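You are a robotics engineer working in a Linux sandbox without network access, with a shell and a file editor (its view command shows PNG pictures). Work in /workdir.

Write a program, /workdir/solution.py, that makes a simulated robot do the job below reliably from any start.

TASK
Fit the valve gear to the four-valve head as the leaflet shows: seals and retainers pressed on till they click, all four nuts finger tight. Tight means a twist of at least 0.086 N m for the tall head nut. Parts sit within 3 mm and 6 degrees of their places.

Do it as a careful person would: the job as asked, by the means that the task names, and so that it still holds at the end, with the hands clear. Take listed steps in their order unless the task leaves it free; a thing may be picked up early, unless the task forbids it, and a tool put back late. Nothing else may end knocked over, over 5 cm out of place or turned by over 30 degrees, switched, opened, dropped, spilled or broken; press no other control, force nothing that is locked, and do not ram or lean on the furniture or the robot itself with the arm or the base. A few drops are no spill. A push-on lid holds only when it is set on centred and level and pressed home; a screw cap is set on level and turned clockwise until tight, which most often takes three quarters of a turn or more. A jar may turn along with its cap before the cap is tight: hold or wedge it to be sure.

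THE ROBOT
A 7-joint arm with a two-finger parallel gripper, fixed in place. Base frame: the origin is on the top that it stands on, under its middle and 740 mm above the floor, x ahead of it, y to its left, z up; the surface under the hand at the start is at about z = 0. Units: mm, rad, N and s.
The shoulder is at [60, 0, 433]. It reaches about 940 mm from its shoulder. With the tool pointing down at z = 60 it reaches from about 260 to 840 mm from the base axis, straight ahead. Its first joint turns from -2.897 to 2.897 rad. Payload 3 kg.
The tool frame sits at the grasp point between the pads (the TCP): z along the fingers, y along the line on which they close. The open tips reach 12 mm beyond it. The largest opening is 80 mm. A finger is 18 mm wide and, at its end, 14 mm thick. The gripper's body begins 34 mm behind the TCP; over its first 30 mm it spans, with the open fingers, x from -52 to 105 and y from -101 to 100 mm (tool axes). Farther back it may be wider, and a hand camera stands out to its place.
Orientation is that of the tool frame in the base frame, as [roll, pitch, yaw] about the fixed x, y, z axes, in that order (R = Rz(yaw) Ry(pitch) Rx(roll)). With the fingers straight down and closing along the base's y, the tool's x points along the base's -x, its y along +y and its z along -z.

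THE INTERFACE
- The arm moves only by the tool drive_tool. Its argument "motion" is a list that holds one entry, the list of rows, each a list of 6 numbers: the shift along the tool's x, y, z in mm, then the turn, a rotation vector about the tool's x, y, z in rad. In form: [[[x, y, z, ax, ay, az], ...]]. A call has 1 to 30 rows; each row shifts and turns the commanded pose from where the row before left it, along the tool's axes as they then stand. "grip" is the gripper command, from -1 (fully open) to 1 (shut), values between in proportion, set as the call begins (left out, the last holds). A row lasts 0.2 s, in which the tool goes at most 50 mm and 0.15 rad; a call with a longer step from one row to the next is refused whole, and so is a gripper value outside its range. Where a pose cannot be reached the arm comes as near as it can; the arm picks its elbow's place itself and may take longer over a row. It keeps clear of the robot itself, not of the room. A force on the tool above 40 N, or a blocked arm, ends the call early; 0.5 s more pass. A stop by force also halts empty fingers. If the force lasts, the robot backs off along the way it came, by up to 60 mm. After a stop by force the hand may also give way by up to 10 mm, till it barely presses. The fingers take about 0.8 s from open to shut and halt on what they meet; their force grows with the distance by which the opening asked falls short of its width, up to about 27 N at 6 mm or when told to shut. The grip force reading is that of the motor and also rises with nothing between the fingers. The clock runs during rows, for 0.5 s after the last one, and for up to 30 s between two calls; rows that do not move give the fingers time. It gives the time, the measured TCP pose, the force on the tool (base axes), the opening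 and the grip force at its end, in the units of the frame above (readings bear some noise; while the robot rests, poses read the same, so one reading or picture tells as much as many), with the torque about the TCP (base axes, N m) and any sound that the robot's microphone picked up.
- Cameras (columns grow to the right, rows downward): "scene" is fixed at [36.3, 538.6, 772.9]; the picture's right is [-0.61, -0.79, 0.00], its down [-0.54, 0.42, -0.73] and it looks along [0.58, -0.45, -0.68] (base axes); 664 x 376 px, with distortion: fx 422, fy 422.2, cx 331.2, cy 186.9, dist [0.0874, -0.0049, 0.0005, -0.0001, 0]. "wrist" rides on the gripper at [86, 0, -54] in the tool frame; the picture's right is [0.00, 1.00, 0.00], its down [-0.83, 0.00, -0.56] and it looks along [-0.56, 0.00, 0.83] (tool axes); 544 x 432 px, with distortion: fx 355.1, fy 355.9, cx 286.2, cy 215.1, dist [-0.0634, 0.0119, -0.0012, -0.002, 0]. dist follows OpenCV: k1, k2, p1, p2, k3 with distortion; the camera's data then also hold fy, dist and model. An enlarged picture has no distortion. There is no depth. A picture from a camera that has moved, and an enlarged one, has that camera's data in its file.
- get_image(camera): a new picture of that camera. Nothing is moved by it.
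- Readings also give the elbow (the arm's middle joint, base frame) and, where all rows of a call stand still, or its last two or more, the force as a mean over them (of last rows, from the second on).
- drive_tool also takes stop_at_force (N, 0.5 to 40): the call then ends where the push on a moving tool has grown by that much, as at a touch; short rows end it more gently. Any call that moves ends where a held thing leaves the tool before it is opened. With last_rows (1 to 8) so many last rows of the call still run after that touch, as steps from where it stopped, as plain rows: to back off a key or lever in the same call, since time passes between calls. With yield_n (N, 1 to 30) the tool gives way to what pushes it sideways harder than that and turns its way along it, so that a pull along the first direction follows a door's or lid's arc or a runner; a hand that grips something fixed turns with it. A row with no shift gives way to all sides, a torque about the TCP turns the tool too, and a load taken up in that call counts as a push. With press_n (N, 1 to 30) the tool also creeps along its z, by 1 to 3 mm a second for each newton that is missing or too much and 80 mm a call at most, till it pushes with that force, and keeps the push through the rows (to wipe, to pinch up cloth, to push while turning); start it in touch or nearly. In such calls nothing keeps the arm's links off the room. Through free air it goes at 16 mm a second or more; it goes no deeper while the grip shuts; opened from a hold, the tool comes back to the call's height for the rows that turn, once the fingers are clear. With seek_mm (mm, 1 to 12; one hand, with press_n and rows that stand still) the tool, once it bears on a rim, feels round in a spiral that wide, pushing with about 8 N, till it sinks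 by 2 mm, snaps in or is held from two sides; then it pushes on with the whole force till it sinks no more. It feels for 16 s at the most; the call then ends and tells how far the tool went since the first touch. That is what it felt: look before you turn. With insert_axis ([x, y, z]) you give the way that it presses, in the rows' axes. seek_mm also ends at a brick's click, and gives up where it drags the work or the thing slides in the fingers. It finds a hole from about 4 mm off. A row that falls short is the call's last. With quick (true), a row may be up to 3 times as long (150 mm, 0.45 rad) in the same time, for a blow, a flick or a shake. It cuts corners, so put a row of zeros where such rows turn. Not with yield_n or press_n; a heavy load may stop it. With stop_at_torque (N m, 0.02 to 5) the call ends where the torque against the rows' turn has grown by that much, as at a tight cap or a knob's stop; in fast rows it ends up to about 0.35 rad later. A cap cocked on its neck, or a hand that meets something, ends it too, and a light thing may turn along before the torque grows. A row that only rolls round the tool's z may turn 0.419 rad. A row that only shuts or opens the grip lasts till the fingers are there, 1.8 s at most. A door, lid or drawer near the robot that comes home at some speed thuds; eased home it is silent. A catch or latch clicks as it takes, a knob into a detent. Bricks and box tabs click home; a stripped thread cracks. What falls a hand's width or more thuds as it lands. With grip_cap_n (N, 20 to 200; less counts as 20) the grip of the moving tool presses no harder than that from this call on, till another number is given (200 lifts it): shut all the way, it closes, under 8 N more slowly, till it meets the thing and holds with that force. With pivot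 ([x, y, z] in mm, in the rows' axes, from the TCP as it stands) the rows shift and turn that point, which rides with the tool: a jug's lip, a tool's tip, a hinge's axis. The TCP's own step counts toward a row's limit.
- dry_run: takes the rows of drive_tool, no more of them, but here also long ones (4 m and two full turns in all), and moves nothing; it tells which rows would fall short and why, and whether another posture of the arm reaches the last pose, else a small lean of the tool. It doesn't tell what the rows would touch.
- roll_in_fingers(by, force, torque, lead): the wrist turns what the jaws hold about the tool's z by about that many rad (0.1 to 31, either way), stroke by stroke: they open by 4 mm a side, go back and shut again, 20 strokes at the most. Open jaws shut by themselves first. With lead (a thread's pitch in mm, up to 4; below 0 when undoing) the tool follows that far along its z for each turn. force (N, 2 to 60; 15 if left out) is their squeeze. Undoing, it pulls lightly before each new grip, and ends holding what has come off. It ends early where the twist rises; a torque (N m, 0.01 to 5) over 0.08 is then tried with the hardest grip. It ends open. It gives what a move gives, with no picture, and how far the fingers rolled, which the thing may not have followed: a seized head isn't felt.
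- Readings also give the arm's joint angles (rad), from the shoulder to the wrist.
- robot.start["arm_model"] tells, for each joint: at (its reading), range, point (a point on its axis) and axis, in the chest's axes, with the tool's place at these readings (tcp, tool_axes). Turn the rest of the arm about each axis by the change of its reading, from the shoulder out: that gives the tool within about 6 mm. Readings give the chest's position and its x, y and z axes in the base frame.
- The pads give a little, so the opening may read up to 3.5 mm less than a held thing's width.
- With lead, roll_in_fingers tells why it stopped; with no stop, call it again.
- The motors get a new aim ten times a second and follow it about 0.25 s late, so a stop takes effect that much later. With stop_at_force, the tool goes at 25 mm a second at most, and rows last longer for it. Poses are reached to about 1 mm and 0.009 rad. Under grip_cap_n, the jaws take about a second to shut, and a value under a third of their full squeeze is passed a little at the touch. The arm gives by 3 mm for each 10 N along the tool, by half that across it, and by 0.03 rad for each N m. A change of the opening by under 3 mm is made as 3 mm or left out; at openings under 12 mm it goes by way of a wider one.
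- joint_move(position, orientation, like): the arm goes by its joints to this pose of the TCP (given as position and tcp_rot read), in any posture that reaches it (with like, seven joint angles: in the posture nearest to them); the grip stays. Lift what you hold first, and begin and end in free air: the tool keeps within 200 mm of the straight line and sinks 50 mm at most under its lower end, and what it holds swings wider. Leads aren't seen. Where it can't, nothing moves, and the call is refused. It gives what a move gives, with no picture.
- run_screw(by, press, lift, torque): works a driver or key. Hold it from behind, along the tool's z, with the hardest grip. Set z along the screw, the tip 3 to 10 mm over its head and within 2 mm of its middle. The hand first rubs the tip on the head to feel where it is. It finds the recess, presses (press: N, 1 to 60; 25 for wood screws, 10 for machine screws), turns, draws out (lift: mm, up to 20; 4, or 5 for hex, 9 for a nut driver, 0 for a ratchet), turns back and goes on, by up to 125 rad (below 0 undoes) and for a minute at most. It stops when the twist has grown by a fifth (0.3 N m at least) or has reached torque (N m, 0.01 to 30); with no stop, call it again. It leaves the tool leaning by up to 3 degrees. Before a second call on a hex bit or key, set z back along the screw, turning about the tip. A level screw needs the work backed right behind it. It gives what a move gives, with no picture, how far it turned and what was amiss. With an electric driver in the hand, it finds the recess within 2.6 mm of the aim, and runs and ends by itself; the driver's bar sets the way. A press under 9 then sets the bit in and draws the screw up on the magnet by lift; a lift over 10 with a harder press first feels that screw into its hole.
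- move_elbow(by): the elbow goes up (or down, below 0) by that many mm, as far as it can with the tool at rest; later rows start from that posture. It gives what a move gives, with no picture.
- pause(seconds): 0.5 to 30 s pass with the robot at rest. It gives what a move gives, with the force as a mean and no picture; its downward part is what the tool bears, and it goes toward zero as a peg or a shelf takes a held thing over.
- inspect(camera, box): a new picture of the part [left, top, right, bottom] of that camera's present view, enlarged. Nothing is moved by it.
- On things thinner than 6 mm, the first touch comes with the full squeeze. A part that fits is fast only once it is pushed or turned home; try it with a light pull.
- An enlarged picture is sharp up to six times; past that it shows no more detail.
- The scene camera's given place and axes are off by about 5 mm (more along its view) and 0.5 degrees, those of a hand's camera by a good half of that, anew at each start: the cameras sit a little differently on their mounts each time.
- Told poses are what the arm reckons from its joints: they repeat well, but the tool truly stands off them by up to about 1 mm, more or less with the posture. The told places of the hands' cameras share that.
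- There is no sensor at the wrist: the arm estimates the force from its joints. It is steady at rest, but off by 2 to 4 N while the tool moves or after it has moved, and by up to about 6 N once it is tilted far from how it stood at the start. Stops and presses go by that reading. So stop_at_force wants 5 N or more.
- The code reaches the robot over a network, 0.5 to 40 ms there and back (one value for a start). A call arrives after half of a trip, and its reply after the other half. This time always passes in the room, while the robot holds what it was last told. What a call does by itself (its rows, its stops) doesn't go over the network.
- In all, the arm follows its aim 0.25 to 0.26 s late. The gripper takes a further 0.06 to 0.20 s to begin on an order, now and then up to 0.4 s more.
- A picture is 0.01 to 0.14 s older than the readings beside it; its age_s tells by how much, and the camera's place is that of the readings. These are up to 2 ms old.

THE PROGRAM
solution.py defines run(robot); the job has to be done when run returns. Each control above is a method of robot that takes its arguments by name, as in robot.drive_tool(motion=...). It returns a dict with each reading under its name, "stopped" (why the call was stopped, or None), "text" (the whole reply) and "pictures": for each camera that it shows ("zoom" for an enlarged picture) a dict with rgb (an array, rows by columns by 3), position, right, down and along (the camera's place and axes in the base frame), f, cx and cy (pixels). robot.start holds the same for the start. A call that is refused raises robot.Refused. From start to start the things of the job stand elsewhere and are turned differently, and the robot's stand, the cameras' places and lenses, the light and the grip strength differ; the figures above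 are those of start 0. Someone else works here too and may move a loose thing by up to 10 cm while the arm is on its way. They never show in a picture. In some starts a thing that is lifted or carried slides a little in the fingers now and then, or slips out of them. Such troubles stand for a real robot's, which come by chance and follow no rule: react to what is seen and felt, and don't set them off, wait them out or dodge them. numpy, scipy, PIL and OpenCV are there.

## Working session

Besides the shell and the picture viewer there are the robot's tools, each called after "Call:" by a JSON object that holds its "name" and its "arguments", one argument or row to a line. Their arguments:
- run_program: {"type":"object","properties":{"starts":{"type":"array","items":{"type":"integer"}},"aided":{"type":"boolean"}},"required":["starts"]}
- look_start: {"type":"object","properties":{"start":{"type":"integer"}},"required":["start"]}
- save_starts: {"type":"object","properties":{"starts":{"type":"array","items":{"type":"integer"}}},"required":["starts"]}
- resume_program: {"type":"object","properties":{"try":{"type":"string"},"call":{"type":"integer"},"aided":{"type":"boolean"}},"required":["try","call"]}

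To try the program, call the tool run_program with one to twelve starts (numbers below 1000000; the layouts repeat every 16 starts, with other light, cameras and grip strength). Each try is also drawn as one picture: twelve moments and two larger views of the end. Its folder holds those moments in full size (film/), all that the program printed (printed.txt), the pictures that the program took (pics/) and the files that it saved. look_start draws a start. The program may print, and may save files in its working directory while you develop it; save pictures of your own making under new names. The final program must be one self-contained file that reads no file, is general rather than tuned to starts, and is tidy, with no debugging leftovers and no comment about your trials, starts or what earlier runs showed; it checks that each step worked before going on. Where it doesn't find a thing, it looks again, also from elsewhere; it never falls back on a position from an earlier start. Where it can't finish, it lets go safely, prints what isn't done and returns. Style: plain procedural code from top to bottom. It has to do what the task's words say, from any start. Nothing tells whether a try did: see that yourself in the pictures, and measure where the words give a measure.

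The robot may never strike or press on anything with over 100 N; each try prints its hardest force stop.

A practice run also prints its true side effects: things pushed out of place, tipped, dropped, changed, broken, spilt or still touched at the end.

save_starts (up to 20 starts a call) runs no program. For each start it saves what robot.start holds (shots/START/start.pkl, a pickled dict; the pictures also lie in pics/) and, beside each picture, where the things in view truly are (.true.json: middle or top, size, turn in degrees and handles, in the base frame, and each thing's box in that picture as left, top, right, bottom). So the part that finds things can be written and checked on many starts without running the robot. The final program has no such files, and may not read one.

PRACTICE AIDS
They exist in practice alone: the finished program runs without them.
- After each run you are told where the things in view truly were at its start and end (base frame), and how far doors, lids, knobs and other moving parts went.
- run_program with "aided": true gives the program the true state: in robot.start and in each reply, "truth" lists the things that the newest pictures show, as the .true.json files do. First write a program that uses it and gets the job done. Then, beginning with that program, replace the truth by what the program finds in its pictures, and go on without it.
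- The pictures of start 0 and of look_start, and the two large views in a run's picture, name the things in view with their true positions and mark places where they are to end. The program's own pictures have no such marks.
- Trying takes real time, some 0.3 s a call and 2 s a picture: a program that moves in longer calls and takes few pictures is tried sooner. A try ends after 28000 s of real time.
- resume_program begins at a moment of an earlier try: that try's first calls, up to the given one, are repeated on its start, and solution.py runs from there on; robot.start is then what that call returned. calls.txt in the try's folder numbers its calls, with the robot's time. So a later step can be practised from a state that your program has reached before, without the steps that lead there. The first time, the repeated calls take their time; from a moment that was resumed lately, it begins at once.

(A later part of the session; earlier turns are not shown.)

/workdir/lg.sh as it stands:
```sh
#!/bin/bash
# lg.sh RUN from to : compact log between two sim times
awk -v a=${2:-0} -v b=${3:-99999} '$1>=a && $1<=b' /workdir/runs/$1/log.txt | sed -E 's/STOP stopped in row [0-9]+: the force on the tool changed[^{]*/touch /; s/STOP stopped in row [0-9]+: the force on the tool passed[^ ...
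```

```bash
cd /workdir && ./lg.sh 036_start67 960 1060 150 | tail -22; echo; ./lg.sh 036_start67 2000 2040 150; echo; ./lg.sh 036_start68 1395 1420 150; echo; ./lg.sh 036_start72 1020 1050 150; echo; ./lg.sh 036_start73 1880 1960 150
```

```text
 963.2 examine carrier 386 0.81 [183.93 295.28 11.74] [-0.78 0.59 -0.01] 0
 967.5 examine dowel 55 0.84 [170.08 114.39 8. ] [-0.04 -0.07 -0. ] 0
 967.5 BLOCKED
 967.5 MAKE ROOM
 967.5 shove (array([120., 0., 0.]), array([ 161.45, 159.07, 28.36, -4.19, -134.69, -10.12]))
 985.7 ! p [186.5 159.3 28.3] F [ 1.7 -2.2 -1.6] gap 79.7 touch 
 993.3 examine dowel 54 0.83 [194.13 114.31 8. ] [-1. -0.32 -0. ] 0
 993.3 BLOCKED
 993.3 MAKE ROOM
 993.3 shove (array([110., 0., 0.]), array([ 178.28, 158.98, 24.47, -3.82, -139.67, -10.5 ]))
1015.9 ! p [190.2 158.8 25.4] F [ 2.4 -0.5 -3.9] gap 79.7 40N 
1023.0 examine dowel 57 0.85 [200.05 114.35 8. ] [-6. 0.23 0. ] 0
1023.0 plan 9.41 width 9 tool z [-0.56 -0.32 -0.77] G [-9. -0. 16.] set 40
1031.1 hover 0.85 [-0.37 -0.39 0. ] 0
1035.4 ! p [202.3 116.1 27.1] F [ 1.8 -0.2 -1.5] gap 17.3 touch 
1037.7 miss [ 0.72 0.51 -0.78 -0.12 -0.12 0.11]
1038.7 gap 10.6 of 9
1040.0 place [ 179.44 -65.2 19.35 -0. -0. -104.83]
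1051.6 examine dowel 51 0.8 [259.7 326.16 20. ] [-0.48 0.27 -0. ] 0
1051.6 plan 0.02 width 12 tool z [ 0. -0. -1.] G [ 0. 0. 15.] direct
1057.6 hover 0.85 [ 0.44 -0.59 0. ] 0

2004.3 hover 0.85 [ 0.9 -0.45 -0. ] 0
2013.5 miss [ 0.28 0.16 0.1 0.09 -0.29 -0.1 ]
2014.7 gap 12.5 of 13
2016.0 inhand 0.85 [ 0.54 0.17 -0.05] [-0.03 0.34 0.01]
2021.5 head 0.62 [-0.13 0.83 0.17]
2021.5 inhand 0.88 [ 0.12 0. -0.08] [-0. 0.44 0.16]
2022.6 ! p [461.8 215.4 139.5] F [-0.8 -4.5 -4.1] gap 12.5 40N 
2023.4 lower 1.2 F 6.1 miss [0.01 0.04]

1395.9 cpu 408
1395.9 ===== carrier [ 0. 0. 89.]
1399.4 examine carrier 462 0.83 [ 210.17 -175.22 11.9 ] [-0.22 0.16 -0.13] 0
1399.4 plan 4.78 width 17.1 tool z [-0.42 -0. -0.91] G [-14.37 0. 39.81] set 25
1403.8 hover 0.81 [-0.31 0.59 -0.44] 0
1406.5 ! p [ 215.3 -174.8 55.9] F [0.4 2.6 1.1] gap 25.0 40N 
1408.7 miss [-0.6 -0.12 -2.79 -0.08 -0.09 -0.06]
1408.7 TAKE FAILED
1413.0 examine carrier 453 0.82 [ 209.75 -175.03 12.51] [-0.11 -0.4 1.05] 0
1413.0 plan 4.8 width 55.4 tool z [-0. 0.71 -0.71] G [-24.04 -0. 31.04] set 45
1416.7 hover 0.77 [-0.11 0.16 -0.27] 0

1021.5 hover 0.77 [ 0.01 -0.1 -0.19] 0
1031.7 ! p [339.9 271. 58.8] F [-0.3 1. 1. ] gap 35.0 40N 
1032.2 miss [-0.06 0.68 0.23 0.14 -0.08 0.16]
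1033.2 gap 26.2 of 26.8
1034.5 inhand 0.76 [-0.46 0.05 -0.05] [0.09 3.08 0.15]
1037.9 head 0.76 [ 0.16 0.71 -0.07]
1037.9 inhand 0.78 [ 0.02 -0.01 -0.01] [ 0.01 0.32 -0.02]
1047.2 lower -0.2 F 4.0 miss [0.23 0.38]

1882.0 seen 0.81 [ 0.32 0.03 1.16 -0.01 0.05 17.63]
1889.9 roll 134.2 21.8 1.047 1 0.15 None
1897.3 roll 135.7 21.8 1.047 1 0.15 None
1904.8 roll 134.3 21.8 1.047 1 0.15 None
1905.9 ! p [ 542.8 -111.9 137.1] F [0.8 1.7 2.3] gap 12.2 STOP the force on the tool passed its limit at 40 N (the readings are from after the stop); 
1911.0 roll 137.1 12.2 0.716 1 0.15 the force on the tool passed its limit at 40 N (the readings are from after the stop); the commanded pose is now t
1918.2 roll 137.0 21.4 1.047 1 0.15 None
1919.4 ! p [ 542. -112. 135.6] F [ 1.8 -0.2 -2.5] gap 21.4 STOP TIGHT {'fingers rolled': 0.035, 'strokes': 2}
1931.0 roll 135.6 21.4 0.035 2 0.15 TIGHT
1931.7 ! p [ 542.9 -111.5 135.5] F [ 1.8 -0.5 -2.3] gap 21.4 STOP TIGHT {'fingers rolled': 0.035, 'strokes': 2}
1943.3 roll 135.5 21.4 0.035 2 0.15 TIGHT
1944.0 seen 0.85 [ 0.16 0.16 0.44 -0.03 0.04 13.16]
1947.6 cpu 382
1947.6 ===== nut [ 23. -44. 120.]
1951.8 examine nut 52 0.88 [ 328.5 -112.03 18.5 ] [ 0.45 0.23 -0. ] 90
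1951.8 plan 9.95 width 16 tool z [-0.03 -0.71 -0.71] G [-2. -0. 9.] set 0
1955.2 hover 0.87 [-0.16 -0.21 -0. ] 90
```

```bash
cd /workdir && cat dev/off.py && cat src/20_vision.py src/50_parts.py
```

```text
"""offline helpers: load saved debug pictures into the program's state"""
import sys, glob, pickle, os, re
sys.path.insert(0, '/workdir')
import numpy as np, cv2
import solution as P
from solution import *
P.log = lambda *a: None
P.save = lambda *a, **k: None
TRUTH = pickle.load(open('/workdir/data/truth.pkl', 'rb'))
NAMES = {'valve spring':'spring','camshaft':'camshaft','hollow dowel':'dowel','rocker carrier':'carrier','stem seal':'seal','spring retainer':'retainer','tall head nut':'nut'}
_cur = [None]
def state(run, name='survey'):
    restore(None, '/workdir/runs/%s/%s.pkl' % (run, name)); _cur[0] = run
def load(f, kind=None, near=None):
    run = f.split('/')[-2]
    if _cur[0] != run: state(run)
    d, poses = pickle.load(open(f, 'rb'))
    S.update({k: v for k, v in d['state'].items() if v is not None}); S['gap'] = d['gap']; S['tool'] = d['tool']
    S['things'] = [dict(kind=k, T=T, share=1, tries=0) for k, T in d['things']]
    S['held'] = d['held'] and dict(kind=d['held'][0], G=d['held'][1])
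    pic = dict(rgb=cv2.imdecode(d['jpg'], 1), f=d['f'], c=d['c'], T=d['T'], tool=d['tool'], screens=placed(hand_solids(d['gap']), d['tool']))
    return pic, poses
def nearest(kind, p, within=30):
    c = [t for t in S['things'] if t['kind'] == kind and np.linalg.norm(t['T'][:3, 3] - p) < within]
    return min(c, key=lambda t: np.linalg.norm(t['T'][:3, 3] - p)) if c else None
def truth(f, kind, p):
    s = int(re.search(r'start(\d+)', f).group(1)) % 16
    c = [t for t in TRUTH[s] if NAMES.get(t['name']) == kind]
    return min(c, key=lambda t: np.linalg.norm(np.array(t['centre']) - p)) if c else None
def sheet(ims, cols=4, scale=0.7, out='/tmp/m.png'):
    ims = [cv2.resize(i, None, fx=scale, fy=scale, interpolation=cv2.INTER_AREA) for i in ims]
    h, w = max(i.shape[0] for i in ims), max(i.shape[1] for i in ims)
    M = np.zeros((h * ((len(ims) + cols - 1) // cols), w * min(cols, len(ims)), 3), np.uint8)
    for j, i in enumerate(ims): M[j // cols * h:j // cols * h + i.shape[0], j % cols * w:j % cols * w + i.shape[1]] = i
    cv2.imwrite(out, M[..., ::-1])
def label(im, text):
    im = im.copy(); cv2.putText(im, text, (4, 20), 0, 0.6, (255, 255, 0), 2); return im
# ---------------------------------------------------------------- matching models to pictures

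def project(pic, P):
    c = (np.atleast_2d(P) - pic['T'][:3, 3]) @ pic['T'][:3, :3]
    return c[:, :2] / np.maximum(c[:, 2:], 1) * pic['f'] + pic['c'], c[:, 2]


def sight(pic, uv):
    uv = np.atleast_2d(uv)
    return unit(np.c_[(uv - pic['c']) / pic['f'], np.ones(len(uv))] @ pic['T'][:3, :3].T)


def at_height(pic, uv, z):
    d, eye = sight(pic, uv), pic['T'][:3, 3]
    return eye + d * ((z - eye[2]) / d[:, 2])[:, None]


def hidden(P, eye, solids, slack=0.12):
    out = np.zeros(len(P), bool)
    rays = unit(P - eye)
    for planes, corners in solids:
        corners = unit(corners - eye)
        centre = unit(corners.mean(0))
        spread = (corners @ centre).min()
        i = np.flatnonzero(~out & ((rays @ centre >= spread) | (spread < 0.1)))
        if len(i):
            a, b = P[i] @ planes[:, :3].T - planes[:, 3] + slack, planes[:, :3] @ eye - planes[:, 3] + slack
            t = a / (a - b + 1e-12)
            out[i] = np.maximum(np.where(a > b, t, 0).max(1), 0) < np.minimum(np.where(a < b, t, 1).min(1), 1)
    return out


def showing(M, T, pic):
    """Indices of the model's edge points that this picture should show."""
    eye = apply(inverse(T), pic['T'][:3, 3])
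    d = eye - M['P']
    f1, f2 = np.sum(M['N1'] * d, 1) > 0, np.sum(M['N2'] * d, 1) > 0
    i = np.flatnonzero(np.where(M['sharp'], f1 | f2, f1 != f2))
    uv, z = project(pic, apply(T, M['P'][i]))
    i = i[np.all((uv > 3) & (uv < np.array(pic['rgb'].shape[1::-1]) - 4), 1) & (z > 20)]
    i = i[~hidden(M['P'][i], eye, M['solids'])]
    return i[~hidden(apply(T, M['P'][i]), pic['T'][:3, 3], pic['screens'])]


def outline(M, T, pic):
    """The edge points that show: place, pixel, normal in the picture, length in mm and pixels per mm."""
    i = showing(M, T, pic)
    X = apply(T, M['P'][i])
    uv, z = project(pic, X)
    t = project(pic, X + M['D'][i] @ T[:3, :3].T * 0.01)[0] - uv
    scale = pic['f'] / np.maximum(z, 1)
    return X, uv, unit(t[:, ::-1] * (1, -1)), np.linalg.norm(t, axis=1) * 100 / scale, scale


def sample(image, uv):
    uv = uv.astype(np.float32)
    return cv2.remap(image, uv[..., 0], uv[..., 1], cv2.INTER_LINEAR, borderMode=cv2.BORDER_REPLICATE)


def snap(pic, uv, n, reach):
    """Offset along each normal to the likeliest edge within reach (pixels), and how clear that edge is."""
    step = max(reach / 7, 0.5)
    k = np.arange(-12, 13) * step
    side = n[:, None, ::-1] * (1, -1) * max(step, 1.0)
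    grid = uv[:, None] + n[:, None] * k[:, None]
    key = ('blurred', round(step * 0.8))
    if key not in pic:
        pic[key] = cv2.GaussianBlur(pic['rgb'].astype(np.float32), (0, 0), max(key[1], 0.7))
    a, b, c = (sample(pic[key], grid + side * s) for s in (-1, 0, 1))
    m = (a + b + c) / 3
    across = np.linalg.norm(m[:, 2:] - m[:, :-2], axis=2)
    along = np.linalg.norm(a - c, axis=2)[:, 1:-1] * min(step, 1.0)
    g = (np.maximum(across - along, 0) / (m[:, 1:-1].mean(2) + 25) / min(step, 1.0))[:, 1:-1]
    peak = (across[:, 1:-1] >= across[:, 2:]) & (across[:, 1:-1] >= across[:, :-2])
    clear = peak * g ** 2 / (g ** 2 + 0.07 ** 2)
    j = (clear * (g + 1e-6) ** 0.25 * np.exp(-(k[2:-2] / reach) ** 2)).argmax(1)
    r = np.arange(len(j))
    left, top, right = across[r, j], across[r, j + 1], across[r, j + 2]
    return k[j + 2] + step * np.clip(0.5 * (left - right) / (left - 2 * top + right - 1e-9), -0.5, 0.5), clear[r, j]


def fit(M, T, pics, reaches, freedom=(20, 20, 20, 1, 1, 1), axes=np.eye(3)):
    """Pull the pose onto the pictures' edges. freedom: how far it may shift and turn along the given axes."""
    total, prior = np.zeros(6), 1 / np.array(freedom, float) ** 2
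    for reach in reaches:
        terms = []
        for pic in pics:
            X, uv, n, length, scale = outline(M, T, pic)
            if len(X) >= 5:
                span = max(reach * np.median(scale), 1.5)
                off, clear = snap(pic, uv, n, span)
                g = np.c_[n, -np.sum(n * (uv - pic['c']), 1) / pic['f']] @ pic['T'][:3, :3].T
                terms.append((np.c_[g @ axes, np.cross(X - T[:3, 3], g) @ axes], off / scale, 0.45 * span / scale,
                              clear * length / (0.2 ** 2 + (1.5 / scale) ** 2 + (0.5 * reach) ** 2)))
        if not terms:
            break
        J, e, tolerance, weight = map(np.concatenate, zip(*terms))
        d = np.zeros(6)
        for soft in (2, 1.4, 1, 1):
            w = weight / (1 + ((e - J @ d) / tolerance / soft) ** 2) ** 2
            d = np.linalg.solve(J.T * w @ J + np.diag(prior), J.T * w @ e - prior * total)
        total += d
        T = pose(T[:3, 3] + axes @ d[:3], twist(axes @ d[3:]) @ T[:3, :3])
    return T


def agreement(M, T, pics, tolerance=0.25):
    """Length of model edge that the pictures confirm, and the length that they should show."""
    found = total = 0.0
    for pic in pics:
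        X, uv, n, length, scale = outline(M, T, pic)
        if len(X) >= 5:
            span = max(tolerance * np.median(scale), 1.0)
            off, clear = snap(pic, uv, n, span * 1.5)
            found += np.sum(length * clear * np.exp(-0.5 * (off / span) ** 2))
            total += length.sum()
    return found, total + 1e-6


def grain(pic, shrink):
    """Edge directions (as doubled angles) of the picture, shrunk by that factor."""
    key = ('grain', shrink)
    if key not in pic:
        image = cv2.resize(pic['rgb'].astype(np.float32), None, fx=1 / shrink, fy=1 / shrink, interpolation=cv2.INTER_AREA)
        image = cv2.GaussianBlur(np.log(image + 25), (0, 0), 0.7)
        gx, gy = cv2.Sobel(image, -1, 1, 0, scale=0.25), cv2.Sobel(image, -1, 0, 1, scale=0.25)
        xx, yy, xy = (gx * gx).sum(2), (gy * gy).sum(2), (gx * gy).sum(2)
        pic[key] = np.dstack([xx - yy, 2 * xy]) / (xx + yy + 0.12 ** 2)[..., None]
        if 'blank' in pic:
            pic[key][cv2.resize(pic['blank'].astype(np.uint8), xx.shape[::-1]) > 0] = 0
    return pic[key]


def slide(M, T, pic, radius, density=2.0):
    """The best level shift of this pose within the radius, by matching edge directions, with its worth."""
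    X, uv, n, length, scale = outline(M, T, pic)
    if len(X) < 10:
        return -1e9, T
    k = max(1.0, round(np.median(scale) / density * 2) / 2)
    q = (uv + 0.5) / k - 0.5
    r = int(radius * np.median(scale) / k) + 1
    lo = np.floor(q.min(0)).astype(int)
    size = np.ceil(q.max(0)).astype(int) - lo + 2
    stamp = np.zeros((size[1], size[0], 2), np.float32)
    i = np.round(q - lo).astype(int)
    np.add.at(stamp, (i[:, 1], i[:, 0]), np.c_[n[:, 0] ** 2 - n[:, 1] ** 2, 2 * n[:, 0] * n[:, 1]] * length[:, None])
    area = cv2.warpAffine(grain(pic, k), np.float32([[1, 0, r - lo[0]], [0, 1, r - lo[1]]]), tuple(map(int, size + 2 * r)),
                          flags=cv2.INTER_NEAREST)
    _, best, _, at = cv2.minMaxLoc(cv2.matchTemplate(area, stamp, cv2.TM_CCORR))
    moved = project(pic, T[:3, 3])[0] + (np.array(at) - r) * k
    return best - 0.25 * length.sum(), pose(at_height(pic, moved, T[2, 3])[0], T[:3, :3])


def search(M, guesses, pics, radius, reaches, keep=4, density=2.0, **kw):
    """The pose that the pictures bear out best: its worth, the confirmed share of its edges and the pose."""
    ranked = sorted((slide(M, T, pics[0], radius, density) for T in guesses), key=lambda c: -c[0])
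    out = []
    for _, T in ranked[:keep]:
        T = fit(M, slide(M, T, pics[0], radius / 2, density)[1], pics, reaches, **kw)
        found, total = agreement(M, T, pics, reaches[-1])
        out.append((found - 0.4 * total, found / total, T))
    return max(out, key=lambda c: c[0])


# ---------------------------------------------------------------- finding the loose parts

COUNT = dict(seal=4, spring=4, retainer=4, camshaft=1, dowel=2, carrier=1, nut=4)
SMALL = dict(seal=(6, 6.5), spring=(17, 11.5), retainer=(6, 11), dowel=(8, 6), nut=(8, 6.5))  # half height, radius
TINTS = dict(seal=(-0.68, 0.08), spring=(-0.3, -0.52), retainer=(0.03, 0.4), nut=(-0.15, -0.28), dowel=(-0.08, -0.1))
SURE = dict(seal=0.52, spring=0.55, retainer=0.52, camshaft=0.45, dowel=0.48, carrier=0.5, nut=0.58)  # share of edges
BEYOND_DOUBT = 0.11  # by how much a share has to pass SURE for no second look to be needed
FINE = [1, 0.7, 0.5, 0.3, 0.2, 0.2]


def cover(pic, solids, margin):
    """The mask of the picture that the solids take up, widened by so many pixels."""
    mask = np.zeros(pic['rgb'].shape[:2], np.uint8)
    for _, corners in solids:
        uv, depth = project(pic, corners)
        if depth.min() > 5:
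            cv2.fillConvexPoly(mask, cv2.convexHull(np.clip(uv, -9000, 9000).astype(np.int32)), 1)
    return cv2.dilate(mask, np.ones((2 * margin + 1,) * 2, np.uint8)) > 0


def on_table(point):
    x, y, _ = apply(inverse(S['board']), point)
    return abs(x) < 560 and -240 < y < 340


def ground(P):
    """The height of the table, the board, the head's plate or the head's floor under each point."""
    x, y, _ = apply(inverse(S['board']), P).T
    return np.select([(abs(x) < 56) & (abs(y) < 68), (abs(x) < 87) & (abs(y) < 79), (abs(x) < 350) & (abs(y + 10) < 140)],
                     [FLOOR_TOP, PLATE_TOP, BOARD_TOP], 0.0)


def screened(pic, but=None):
    """The picture, with all that is known to block its view."""
    pic['screens'] += obstacles(but)
    return pic


def spots(pic, size, least, known):
    """Places at which something of about this radius stands out from the ground: how clearly, where, and its tint."""
    scale = pic['f'] / (pic['T'][2, 3] - BOARD_TOP)
    rgb = cv2.GaussianBlur(pic['rgb'], (0, 0), 0.8 * scale)
    L = np.log(rgb.astype(np.float32) + 8)
    d = L - np.log(cv2.medianBlur(rgb, 2 * int((14 + 1.5 * size) * scale) + 1).astype(np.float32) + 8)
    odd = np.sqrt(4 * (np.diff(d) ** 2).sum(2) + d.mean(2) ** 2)
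    odd[cover(pic, known, 2) | cover(pic, pic['screens'], int(12 * scale))] = 0
    strength, weight, mean = (cv2.GaussianBlur(a, (0, 0), size * scale / 2) for a in (odd, odd ** 2, L * odd[..., None] ** 2))
    peaks = np.argwhere((strength > least) & (strength == cv2.dilate(strength, np.ones((int(2 * size * scale) | 1,) * 2))))
    out = []
    for v, u in peaks:
        around = sample(strength, (circle(3 * size * scale) + (u, v))[None])[0]
        clear = strength[v, u] - 0.8 * np.minimum(around[:16], around[16:]).max()
        point = at_height(pic, (u, v), BOARD_TOP + size / 2)[0]
        if clear > least and on_table(point) and min(u, v, odd.shape[1] - u, odd.shape[0] - v) > 8:
            out.append((clear, point, -np.diff(mean[v, u] / weight[v, u] - S['wood'])))
    return out


def attitudes(kind):
    """Groups of ways in which a part may rest (standing, lying, leaning), each way with the height of its origin."""
    if kind == 'camshaft':
        return [[(spin('z', a) @ spin('x', b), 17 + 40 * abs(b)) for a in np.arange(0, 6.28, 0.1309) for b in (0, -0.2, 0.2)]]
    if kind == 'carrier':
        return [[(spin('z', a), 0) for a in np.arange(0, 3.14, 0.1122)]]
    (half, radius), ended = SMALL[kind], kind in ('seal', 'retainer', 'nut')
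    groups = []
    for tilts in ([0] + [180] * ended, [90], [30, 60] + [125, 155] * ended):
        groups.append([])
        for tilt in np.radians(tilts):
            count = max(int(21 * np.sin(tilt)), 3 if kind == 'nut' else 1)
            groups[-1] += [(spin('z', 2 * np.pi * k / count + 0.35 * k * (count == 3)) @ spin('y', tilt) @ spin('z', np.pi / 6),
                            np.hypot(half * np.cos(tilt), radius * np.sin(tilt))) for k in range(count)]
    return groups


def levels(pic, uv, spread):
    """The heights at which something seen at this pixel may rest; those in between are for leaning on an edge."""
    heights = (0, 6, BOARD_TOP, 17, PLATE_TOP, FLOOR_TOP)
    under = [ground(at_height(pic, uv, z + 8) + level(circle(spread, n=8), 0)) for z in heights]
    return [z for z, g in zip(heights, under) if g.min() <= z <= g.max()] or [BOARD_TOP]


def corners_of(kind, T=np.eye(4)):
    return apply(T, np.concatenate([corners for _, corners in MODELS[kind]['solids']]))


def blue(pic, point):
    """Where the picture has the springs' colour, with the gaps between the coils closed."""
    if 'blue' not in pic:
        scale = pic['f'] / project(pic, point)[1][0]
        L = np.log(cv2.GaussianBlur(pic['rgb'].astype(np.float32), (0, 0), 0.15 * scale) + 8) - S['wood']
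        mask = np.clip((L[..., 2] - L[..., 0] - 0.45) * 700, 0, 160).astype(np.uint8)
        disc = cv2.getStructuringElement(cv2.MORPH_ELLIPSE, (int(9 * scale) | 1,) * 2)
        rgb = cv2.cvtColor(cv2.morphologyEx(mask, cv2.MORPH_CLOSE, disc) + 60, cv2.COLOR_GRAY2RGB)
        pic['blue'] = {'rgb': rgb, **{key: pic[key] for key in ('f', 'c', 'T', 'screens')}}
    return pic['blue']


def rested(kind, T, pics):
    """The pose squared up with the ground, if the part stands or lies flat on it."""
    half, radius = SMALL[kind]
    axis = T[:3, 2]
    flat = abs(axis[2]) < 0.7
    aim = unit(axis * (1, 1, 0)) if flat else np.array([0, 0, np.sign(axis[2])])
    height = ground(T[:3, 3]) + (radius if flat else half)
    if angle(axis, aim) > (0.35 if kind == 'spring' else 0.25) or abs(height - T[2, 3]) > 3.5:
        return T
    p = at_height(pics[-1], project(pics[-1], T[:3, 3])[0], height)[0]
    return refined(kind, pose(p, twist(unit(np.cross(axis, aim)) * angle(axis, aim)) @ T[:3, :3]), pics)


def refined(kind, T, pics):
    """The pose shifted and turned over the ground to where it fits the pictures best."""
    freedom = (2, 2, 0.02, 1e-4, 1e-4, 0.1)
    if kind == 'spring' and abs(T[2, 2]) < 0.95:
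        return fit(MODELS['coil'], T, [blue(pic, T[:3, 3]) for pic in pics], [1.5, 1, 1], freedom)
    return search(MODELS[kind], [T], pics, 4 if kind == 'spring' else 0.5, FINE, 1, 3, freedom=freedom)[2]


def support(kind, T, pics):
    """The share of a part's edges that the pictures confirm at this pose; none if something else takes up its place."""
    if any((planes[:, :3] @ middle(kind, T) - planes[:, 3]).max() < 2 for planes, _ in pics[0]['screens']):
        return 0.0
    if kind == 'spring':
        found, total = agreement(MODELS['coil'], T, [blue(pic, T[:3, 3]) for pic in pics], 1.0)
    else:
        found, total = agreement(MODELS[kind], T, pics, 0.2 if kind in SMALL else 0.4)
    return found / max(total, (70 if kind in SMALL else 300) * len(pics))


def settled(kind, guesses, pics, radius):
    """The best pose near one of the guesses, with its worth: more if it rests on the ground in an ordinary way."""
    depth = 3 if len(pics) > 1 else 0.3
    if kind == 'spring':
        masks = [blue(pic, guesses[0][:3, 3]) for pic in pics]
        worth, _, T = search(MODELS['coil'], guesses, masks, radius, [3, 2, 1.5, 1, 1], 4, 1.2, freedom=(3, 3, depth, 0.1, 0.1, 0.15))
    elif kind in SMALL:
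        worth, _, T = search(MODELS[kind], guesses, pics, radius, [1.5] + FINE, 4, 3, freedom=(3, 3, depth, 0.15, 0.15, 0.15))
    else:
        worth, _, T = search(MODELS['shaft' if kind == 'camshaft' else kind], guesses, pics, radius,
                             [3, 2, 1.5, 1, 0.7, 0.5, 0.4], 6, 1, freedom=(9, 9, 3, 0.15, 0.15, 0.15))
    T = rested(kind, T, pics) if kind in SMALL else T
    corners = corners_of(kind, T)
    if kind in SMALL and 0.01 < abs(T[2, 2]) < 0.9999 and not (kind == 'retainer' and -0.75 < T[2, 2] < -0.5):
        worth -= 8 if np.ptp(ground(1.2 * corners - 0.2 * T[:3, 3])) else 20
    return worth - 2 * np.clip(abs((corners[:, 2] - ground(corners)).min()) - 1.5, 0, 8), T


def identify(kind, point, pics, radius, guesses=()):
    """The pose of a part of this kind near the point: its worth, the confirmed share of its edges and the pose."""
    uv = project(pics[0], point)[0]
    found = [settled(kind, [pose(at_height(pics[0], uv, z + height)[0]) @ R for R, height in group], pics, radius)
             for z in levels(pics[0], uv, 14 if kind in SMALL else 25) for group in attitudes(kind)]
    worth, T = max(found + [settled(kind, [T], pics, radius) for T in guesses], key=lambda c: c[0])
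    if kind in SMALL and 0.3 < support(kind, T, pics) < 0.72:
        nearby = [T @ pose(R=twist((*w, 0))) for r in (0.15, 0.3) for w in circle(r, n=8)]
        worth, T = max((worth, T), settled(kind, nearby, pics, 4), key=lambda c: c[0])
    if kind == 'camshaft':
        T = rolled(T, pics)[2]
    return worth, support(kind, T, pics), T


def rolled(T, pics):
    """The camshaft's pose with the turn about its axis that the lobes show."""
    M, rolls = MODELS['camshaft'], [T @ spin('y', a) for a in np.arange(0, 6.28, 0.1745)]
    rolls.sort(key=lambda U: np.dot(agreement(M, U, pics, 0.5), (-1, 0.4)))
    return search(M, rolls[:4], pics, 1, [1, 0.7, 0.5, 0.4], freedom=(9, 9, 3, 0.15, 0.15, 0.15))


def add(kind, T, share=1.0, tries=0):
    S['things'].append(dict(kind=kind, T=T, share=share, tries=tries, failed=[], blocked=False))
    return S['things'][-1]


def forget(thing):
    S['things'] = [other for other in S['things'] if other is not thing]


def loose(kind):
    return [thing for thing in S['things'] if thing['kind'] == kind]


def surety(thing):
    return thing['share'] - SURE[thing['kind']]


def missing(kind, margin=BEYOND_DOUBT):
    """How many parts of this kind are still to be found. A part counts if it was made out with this margin to spare."""
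    return COUNT[kind] - sum(k == kind for k, _ in S['fitted']) - sum(surety(thing) > margin for thing in loose(kind))


def credible(kind, T, share):
    """Whether a match is good enough. It has to be better at a place where a closer look has shown nothing before."""
    return share > SURE[kind] + 0.1 * sum(k == kind and apart(T, U) < 10 for k, U in S['refuted'])


def middle(kind, T):
    return apply(T, (0, 0, 20 * (kind == 'carrier')))


def in_line(point, eye, margin=4):
    """The known part that lies on the line of sight to this point, or None."""
    for thing in sorted(S['things'], key=surety, reverse=True):
        solids = [(planes, C + margin * unit(C - C.mean(0))) for planes, C in shapes(thing['kind'], thing['T'])]
        if hidden((point + unit(point - eye) * 30)[None], eye, solids, -margin)[0]:
            return thing


def large_part(kind, wide, guesses):
    """Look for the camshaft or the carrier in a wide picture, and make sure of it in an enlarged one."""
    M = MODELS['shaft' if kind == 'camshaft' else kind]
    bare = dict(rgb=wide['rgb'], f=wide['f'], c=wide['c'], T=wide['T'], screens=[],
                blank=cover(wide, fixtures() + loose_shapes() + wide['screens'], 3))
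    h, w = wide['rgb'].shape[:2]
    places = at_height(wide, [(w * a, h * b) for a in (0.3, 0.7) for b in (0.28, 0.72)], 10)
    turns = attitudes(kind)[0][::3 if kind == 'camshaft' else 1]
    ranked = [slide(M, pose(p + (0, 0, height)) @ R, bare, 130, 0.8) for p in places for R, height in turns]
    tried = []
    for worth, T in sorted(ranked, key=lambda c: -c[0])[:60]:
        point = middle(kind, T)
        if len(tried) == guesses or not on_table(point) or any(np.linalg.norm(point - p) < 45 for p in tried):
            continue
        if worth > (-0.11 if kind == 'camshaft' else -0.03) * outline(M, T, bare)[3].sum():
            tried.append(point)
            pic = screened(photo(point, 170))
            _, share, T = identify(kind, T[:3, 3], [pic], 25)
            save('big_%s_%d' % (kind, share * 100), pic, [(MODELS[kind], T)]); log('  big', kind, round(worth), round(share, 2), vec(T))  #D
            if credible(kind, T, share) and len(showing(MODELS[kind], T, pic)) > 350:
                return add(kind, T, share)


def scan(centre, sought, least, on_head=False):
    """From where the camera is, find missing parts of the sought kinds around a point; if asked, on the head as well."""
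    wide = photo(centre, 9999)
    save('wide', wide)  #D
    for kind in ('carrier', 'camshaft'):
        if kind in sought and missing(kind) > 0:
            large_part(kind, wide, 3)
    size, found, seen = np.array(S['lens']['rgb'].shape[1::-1]), [], []
    for corner in ((0, 0), (1, 0), (0, 1), (1, 1)) * any(kind in SMALL for kind in sought):
        found += spots(enlarge(size * corner, 1.9), 7, least, fixtures()[2 * on_head:])
    for clear, point, tint in sorted(found, key=lambda c: -c[0]):
        off = {kind: np.linalg.norm(tint - TINTS[kind]) for kind in SMALL}
        kinds = [kind for kind in SMALL if off[kind] < min(0.35, min(off.values()) + 0.16) or sought == [kind] and clear > 0.7]
        rival = in_line(point, wide['T'][:3, 3])
        if any(np.linalg.norm(point - p) < 11 for p in seen) or rival and surety(rival) > BEYOND_DOUBT:
            continue
        if any(kind in sought and missing(kind) > 0 for kind in kinds):
            seen.append(point)
            pic = screened(photo(point, 60), rival)
            (worth, share, T), kind = max(((identify(kind, point, [pic], 14), kind) for kind in kinds), key=lambda c: c[0][0])
            save('%s_%d' % (kind, share * 100), pic, [(MODELS[kind], T)]); log('  spot', round(clear, 2), tint, kind, round(worth), round(share, 2), T[:3, 3], round(np.degrees(angle(T[:3, 2], (0, 0, 1)))), rival and rival['kind'])  #D
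            if credible(kind, T, share) and worth > 0:
                rival = rival if rival and apart(rival['T'], T) < (14 if rival['kind'] in SMALL else 40) else None
                if not rival or share - SURE[kind] > surety(rival):
                    forget(rival)
                    add(kind, T, share)
        elif kinds and all(np.linalg.norm(point - p) > 11 for p in S['used']):
            S['used'].append(point)


def survey(kinds, thorough=0):
    """Look over the bench till all parts of these kinds are known; each more thorough round looks from other places."""
    places = [[(0, 10), (250, 10), (-250, 10)], [(x, y) for y in (-90, 130) for x in (110, -110, 360, -360)],
              [(x, y) for y in (0, 170, -150) for x in (0, 200, -200, 400, -400)]][thorough]
    for x, y in places:
        centre = apply(S['board'], (x, y, BOARD_TOP))
        if any(missing(kind) > 0 for kind in kinds):
            if view(centre, 440 - 70 * thorough, headings=bearing(S['board']) + np.arange(8) * np.pi / 4):
                scan(centre, kinds, 0.22 - 0.05 * thorough, thorough > 0)


def seek(kind, near=None):
    """Find the parts of a kind that aren't where they were thought to be: first close by, then all over the bench."""
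    log('SEEK', kind, near, missing(kind), missing(kind, 0))  #D
    if near is not None:
        centre, unlike = np.r_[near[:2], BOARD_TOP], (0, 0, -1)
        for by in (0, 0.6):
            if missing(kind) > 0 and view(centre, 360, unlike=unlike, by=by):
                unlike = (S['tool'] @ S['camera'])[:3, 2]
                scan(centre, [kind], 0.2, True)
    for thorough in range(3):
        if missing(kind, 0) > 0:
            survey([kind], thorough)


def find_bench():
    """Find the board with its head and the leaflet behind it, and calibrate the hand camera."""
    pics, calibrated, head = [straightened(S['robot'].start['pictures']['scene'])], False, None
    S['leaflet'] = shift(z=-999)
    rise(370, 40)
    for k in range(8):
        S['board'] = S['head'] = spot_board(pics) if head is None else head
        target = apply(S['head'], (0, 0, 70))
        if not view(target, 440, headings=None if k == 0 else np.radians([k * 135 + d for d in (-20, 0, 20)])):
            continue
        calibrated = calibrated or calibrate()
        head = match_head(S['head'], photo(target, 290))
        pics.append(photo(target, 9999))
        log('bench', calibrated, head is not None and vec(head), vec(inverse(S['mount']) @ S['camera'])); save('bench', pics[-1])  #D
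        if head is not None:
            S['head'], S['board'] = head, pose((*head[:2, 3], 0)) @ spin('z', bearing(head))
            leaflet = match_leaflet(pics[-1:])
            log('leaflet', leaflet is not None and vec(inverse(head) @ leaflet))  #D
            if calibrated and leaflet is not None:
                wood = np.dstack([*np.meshgrid(np.r_[-250:-100:5, 100:250:5], np.arange(-110, 120, 5)), np.full((46, 60), 12)])
                L, seen = colours(pics[-1], apply(S['board'], wood))
                S['leaflet'], S['wood'] = leaflet, np.median(L[seen], 0)
                return True
    return False
```

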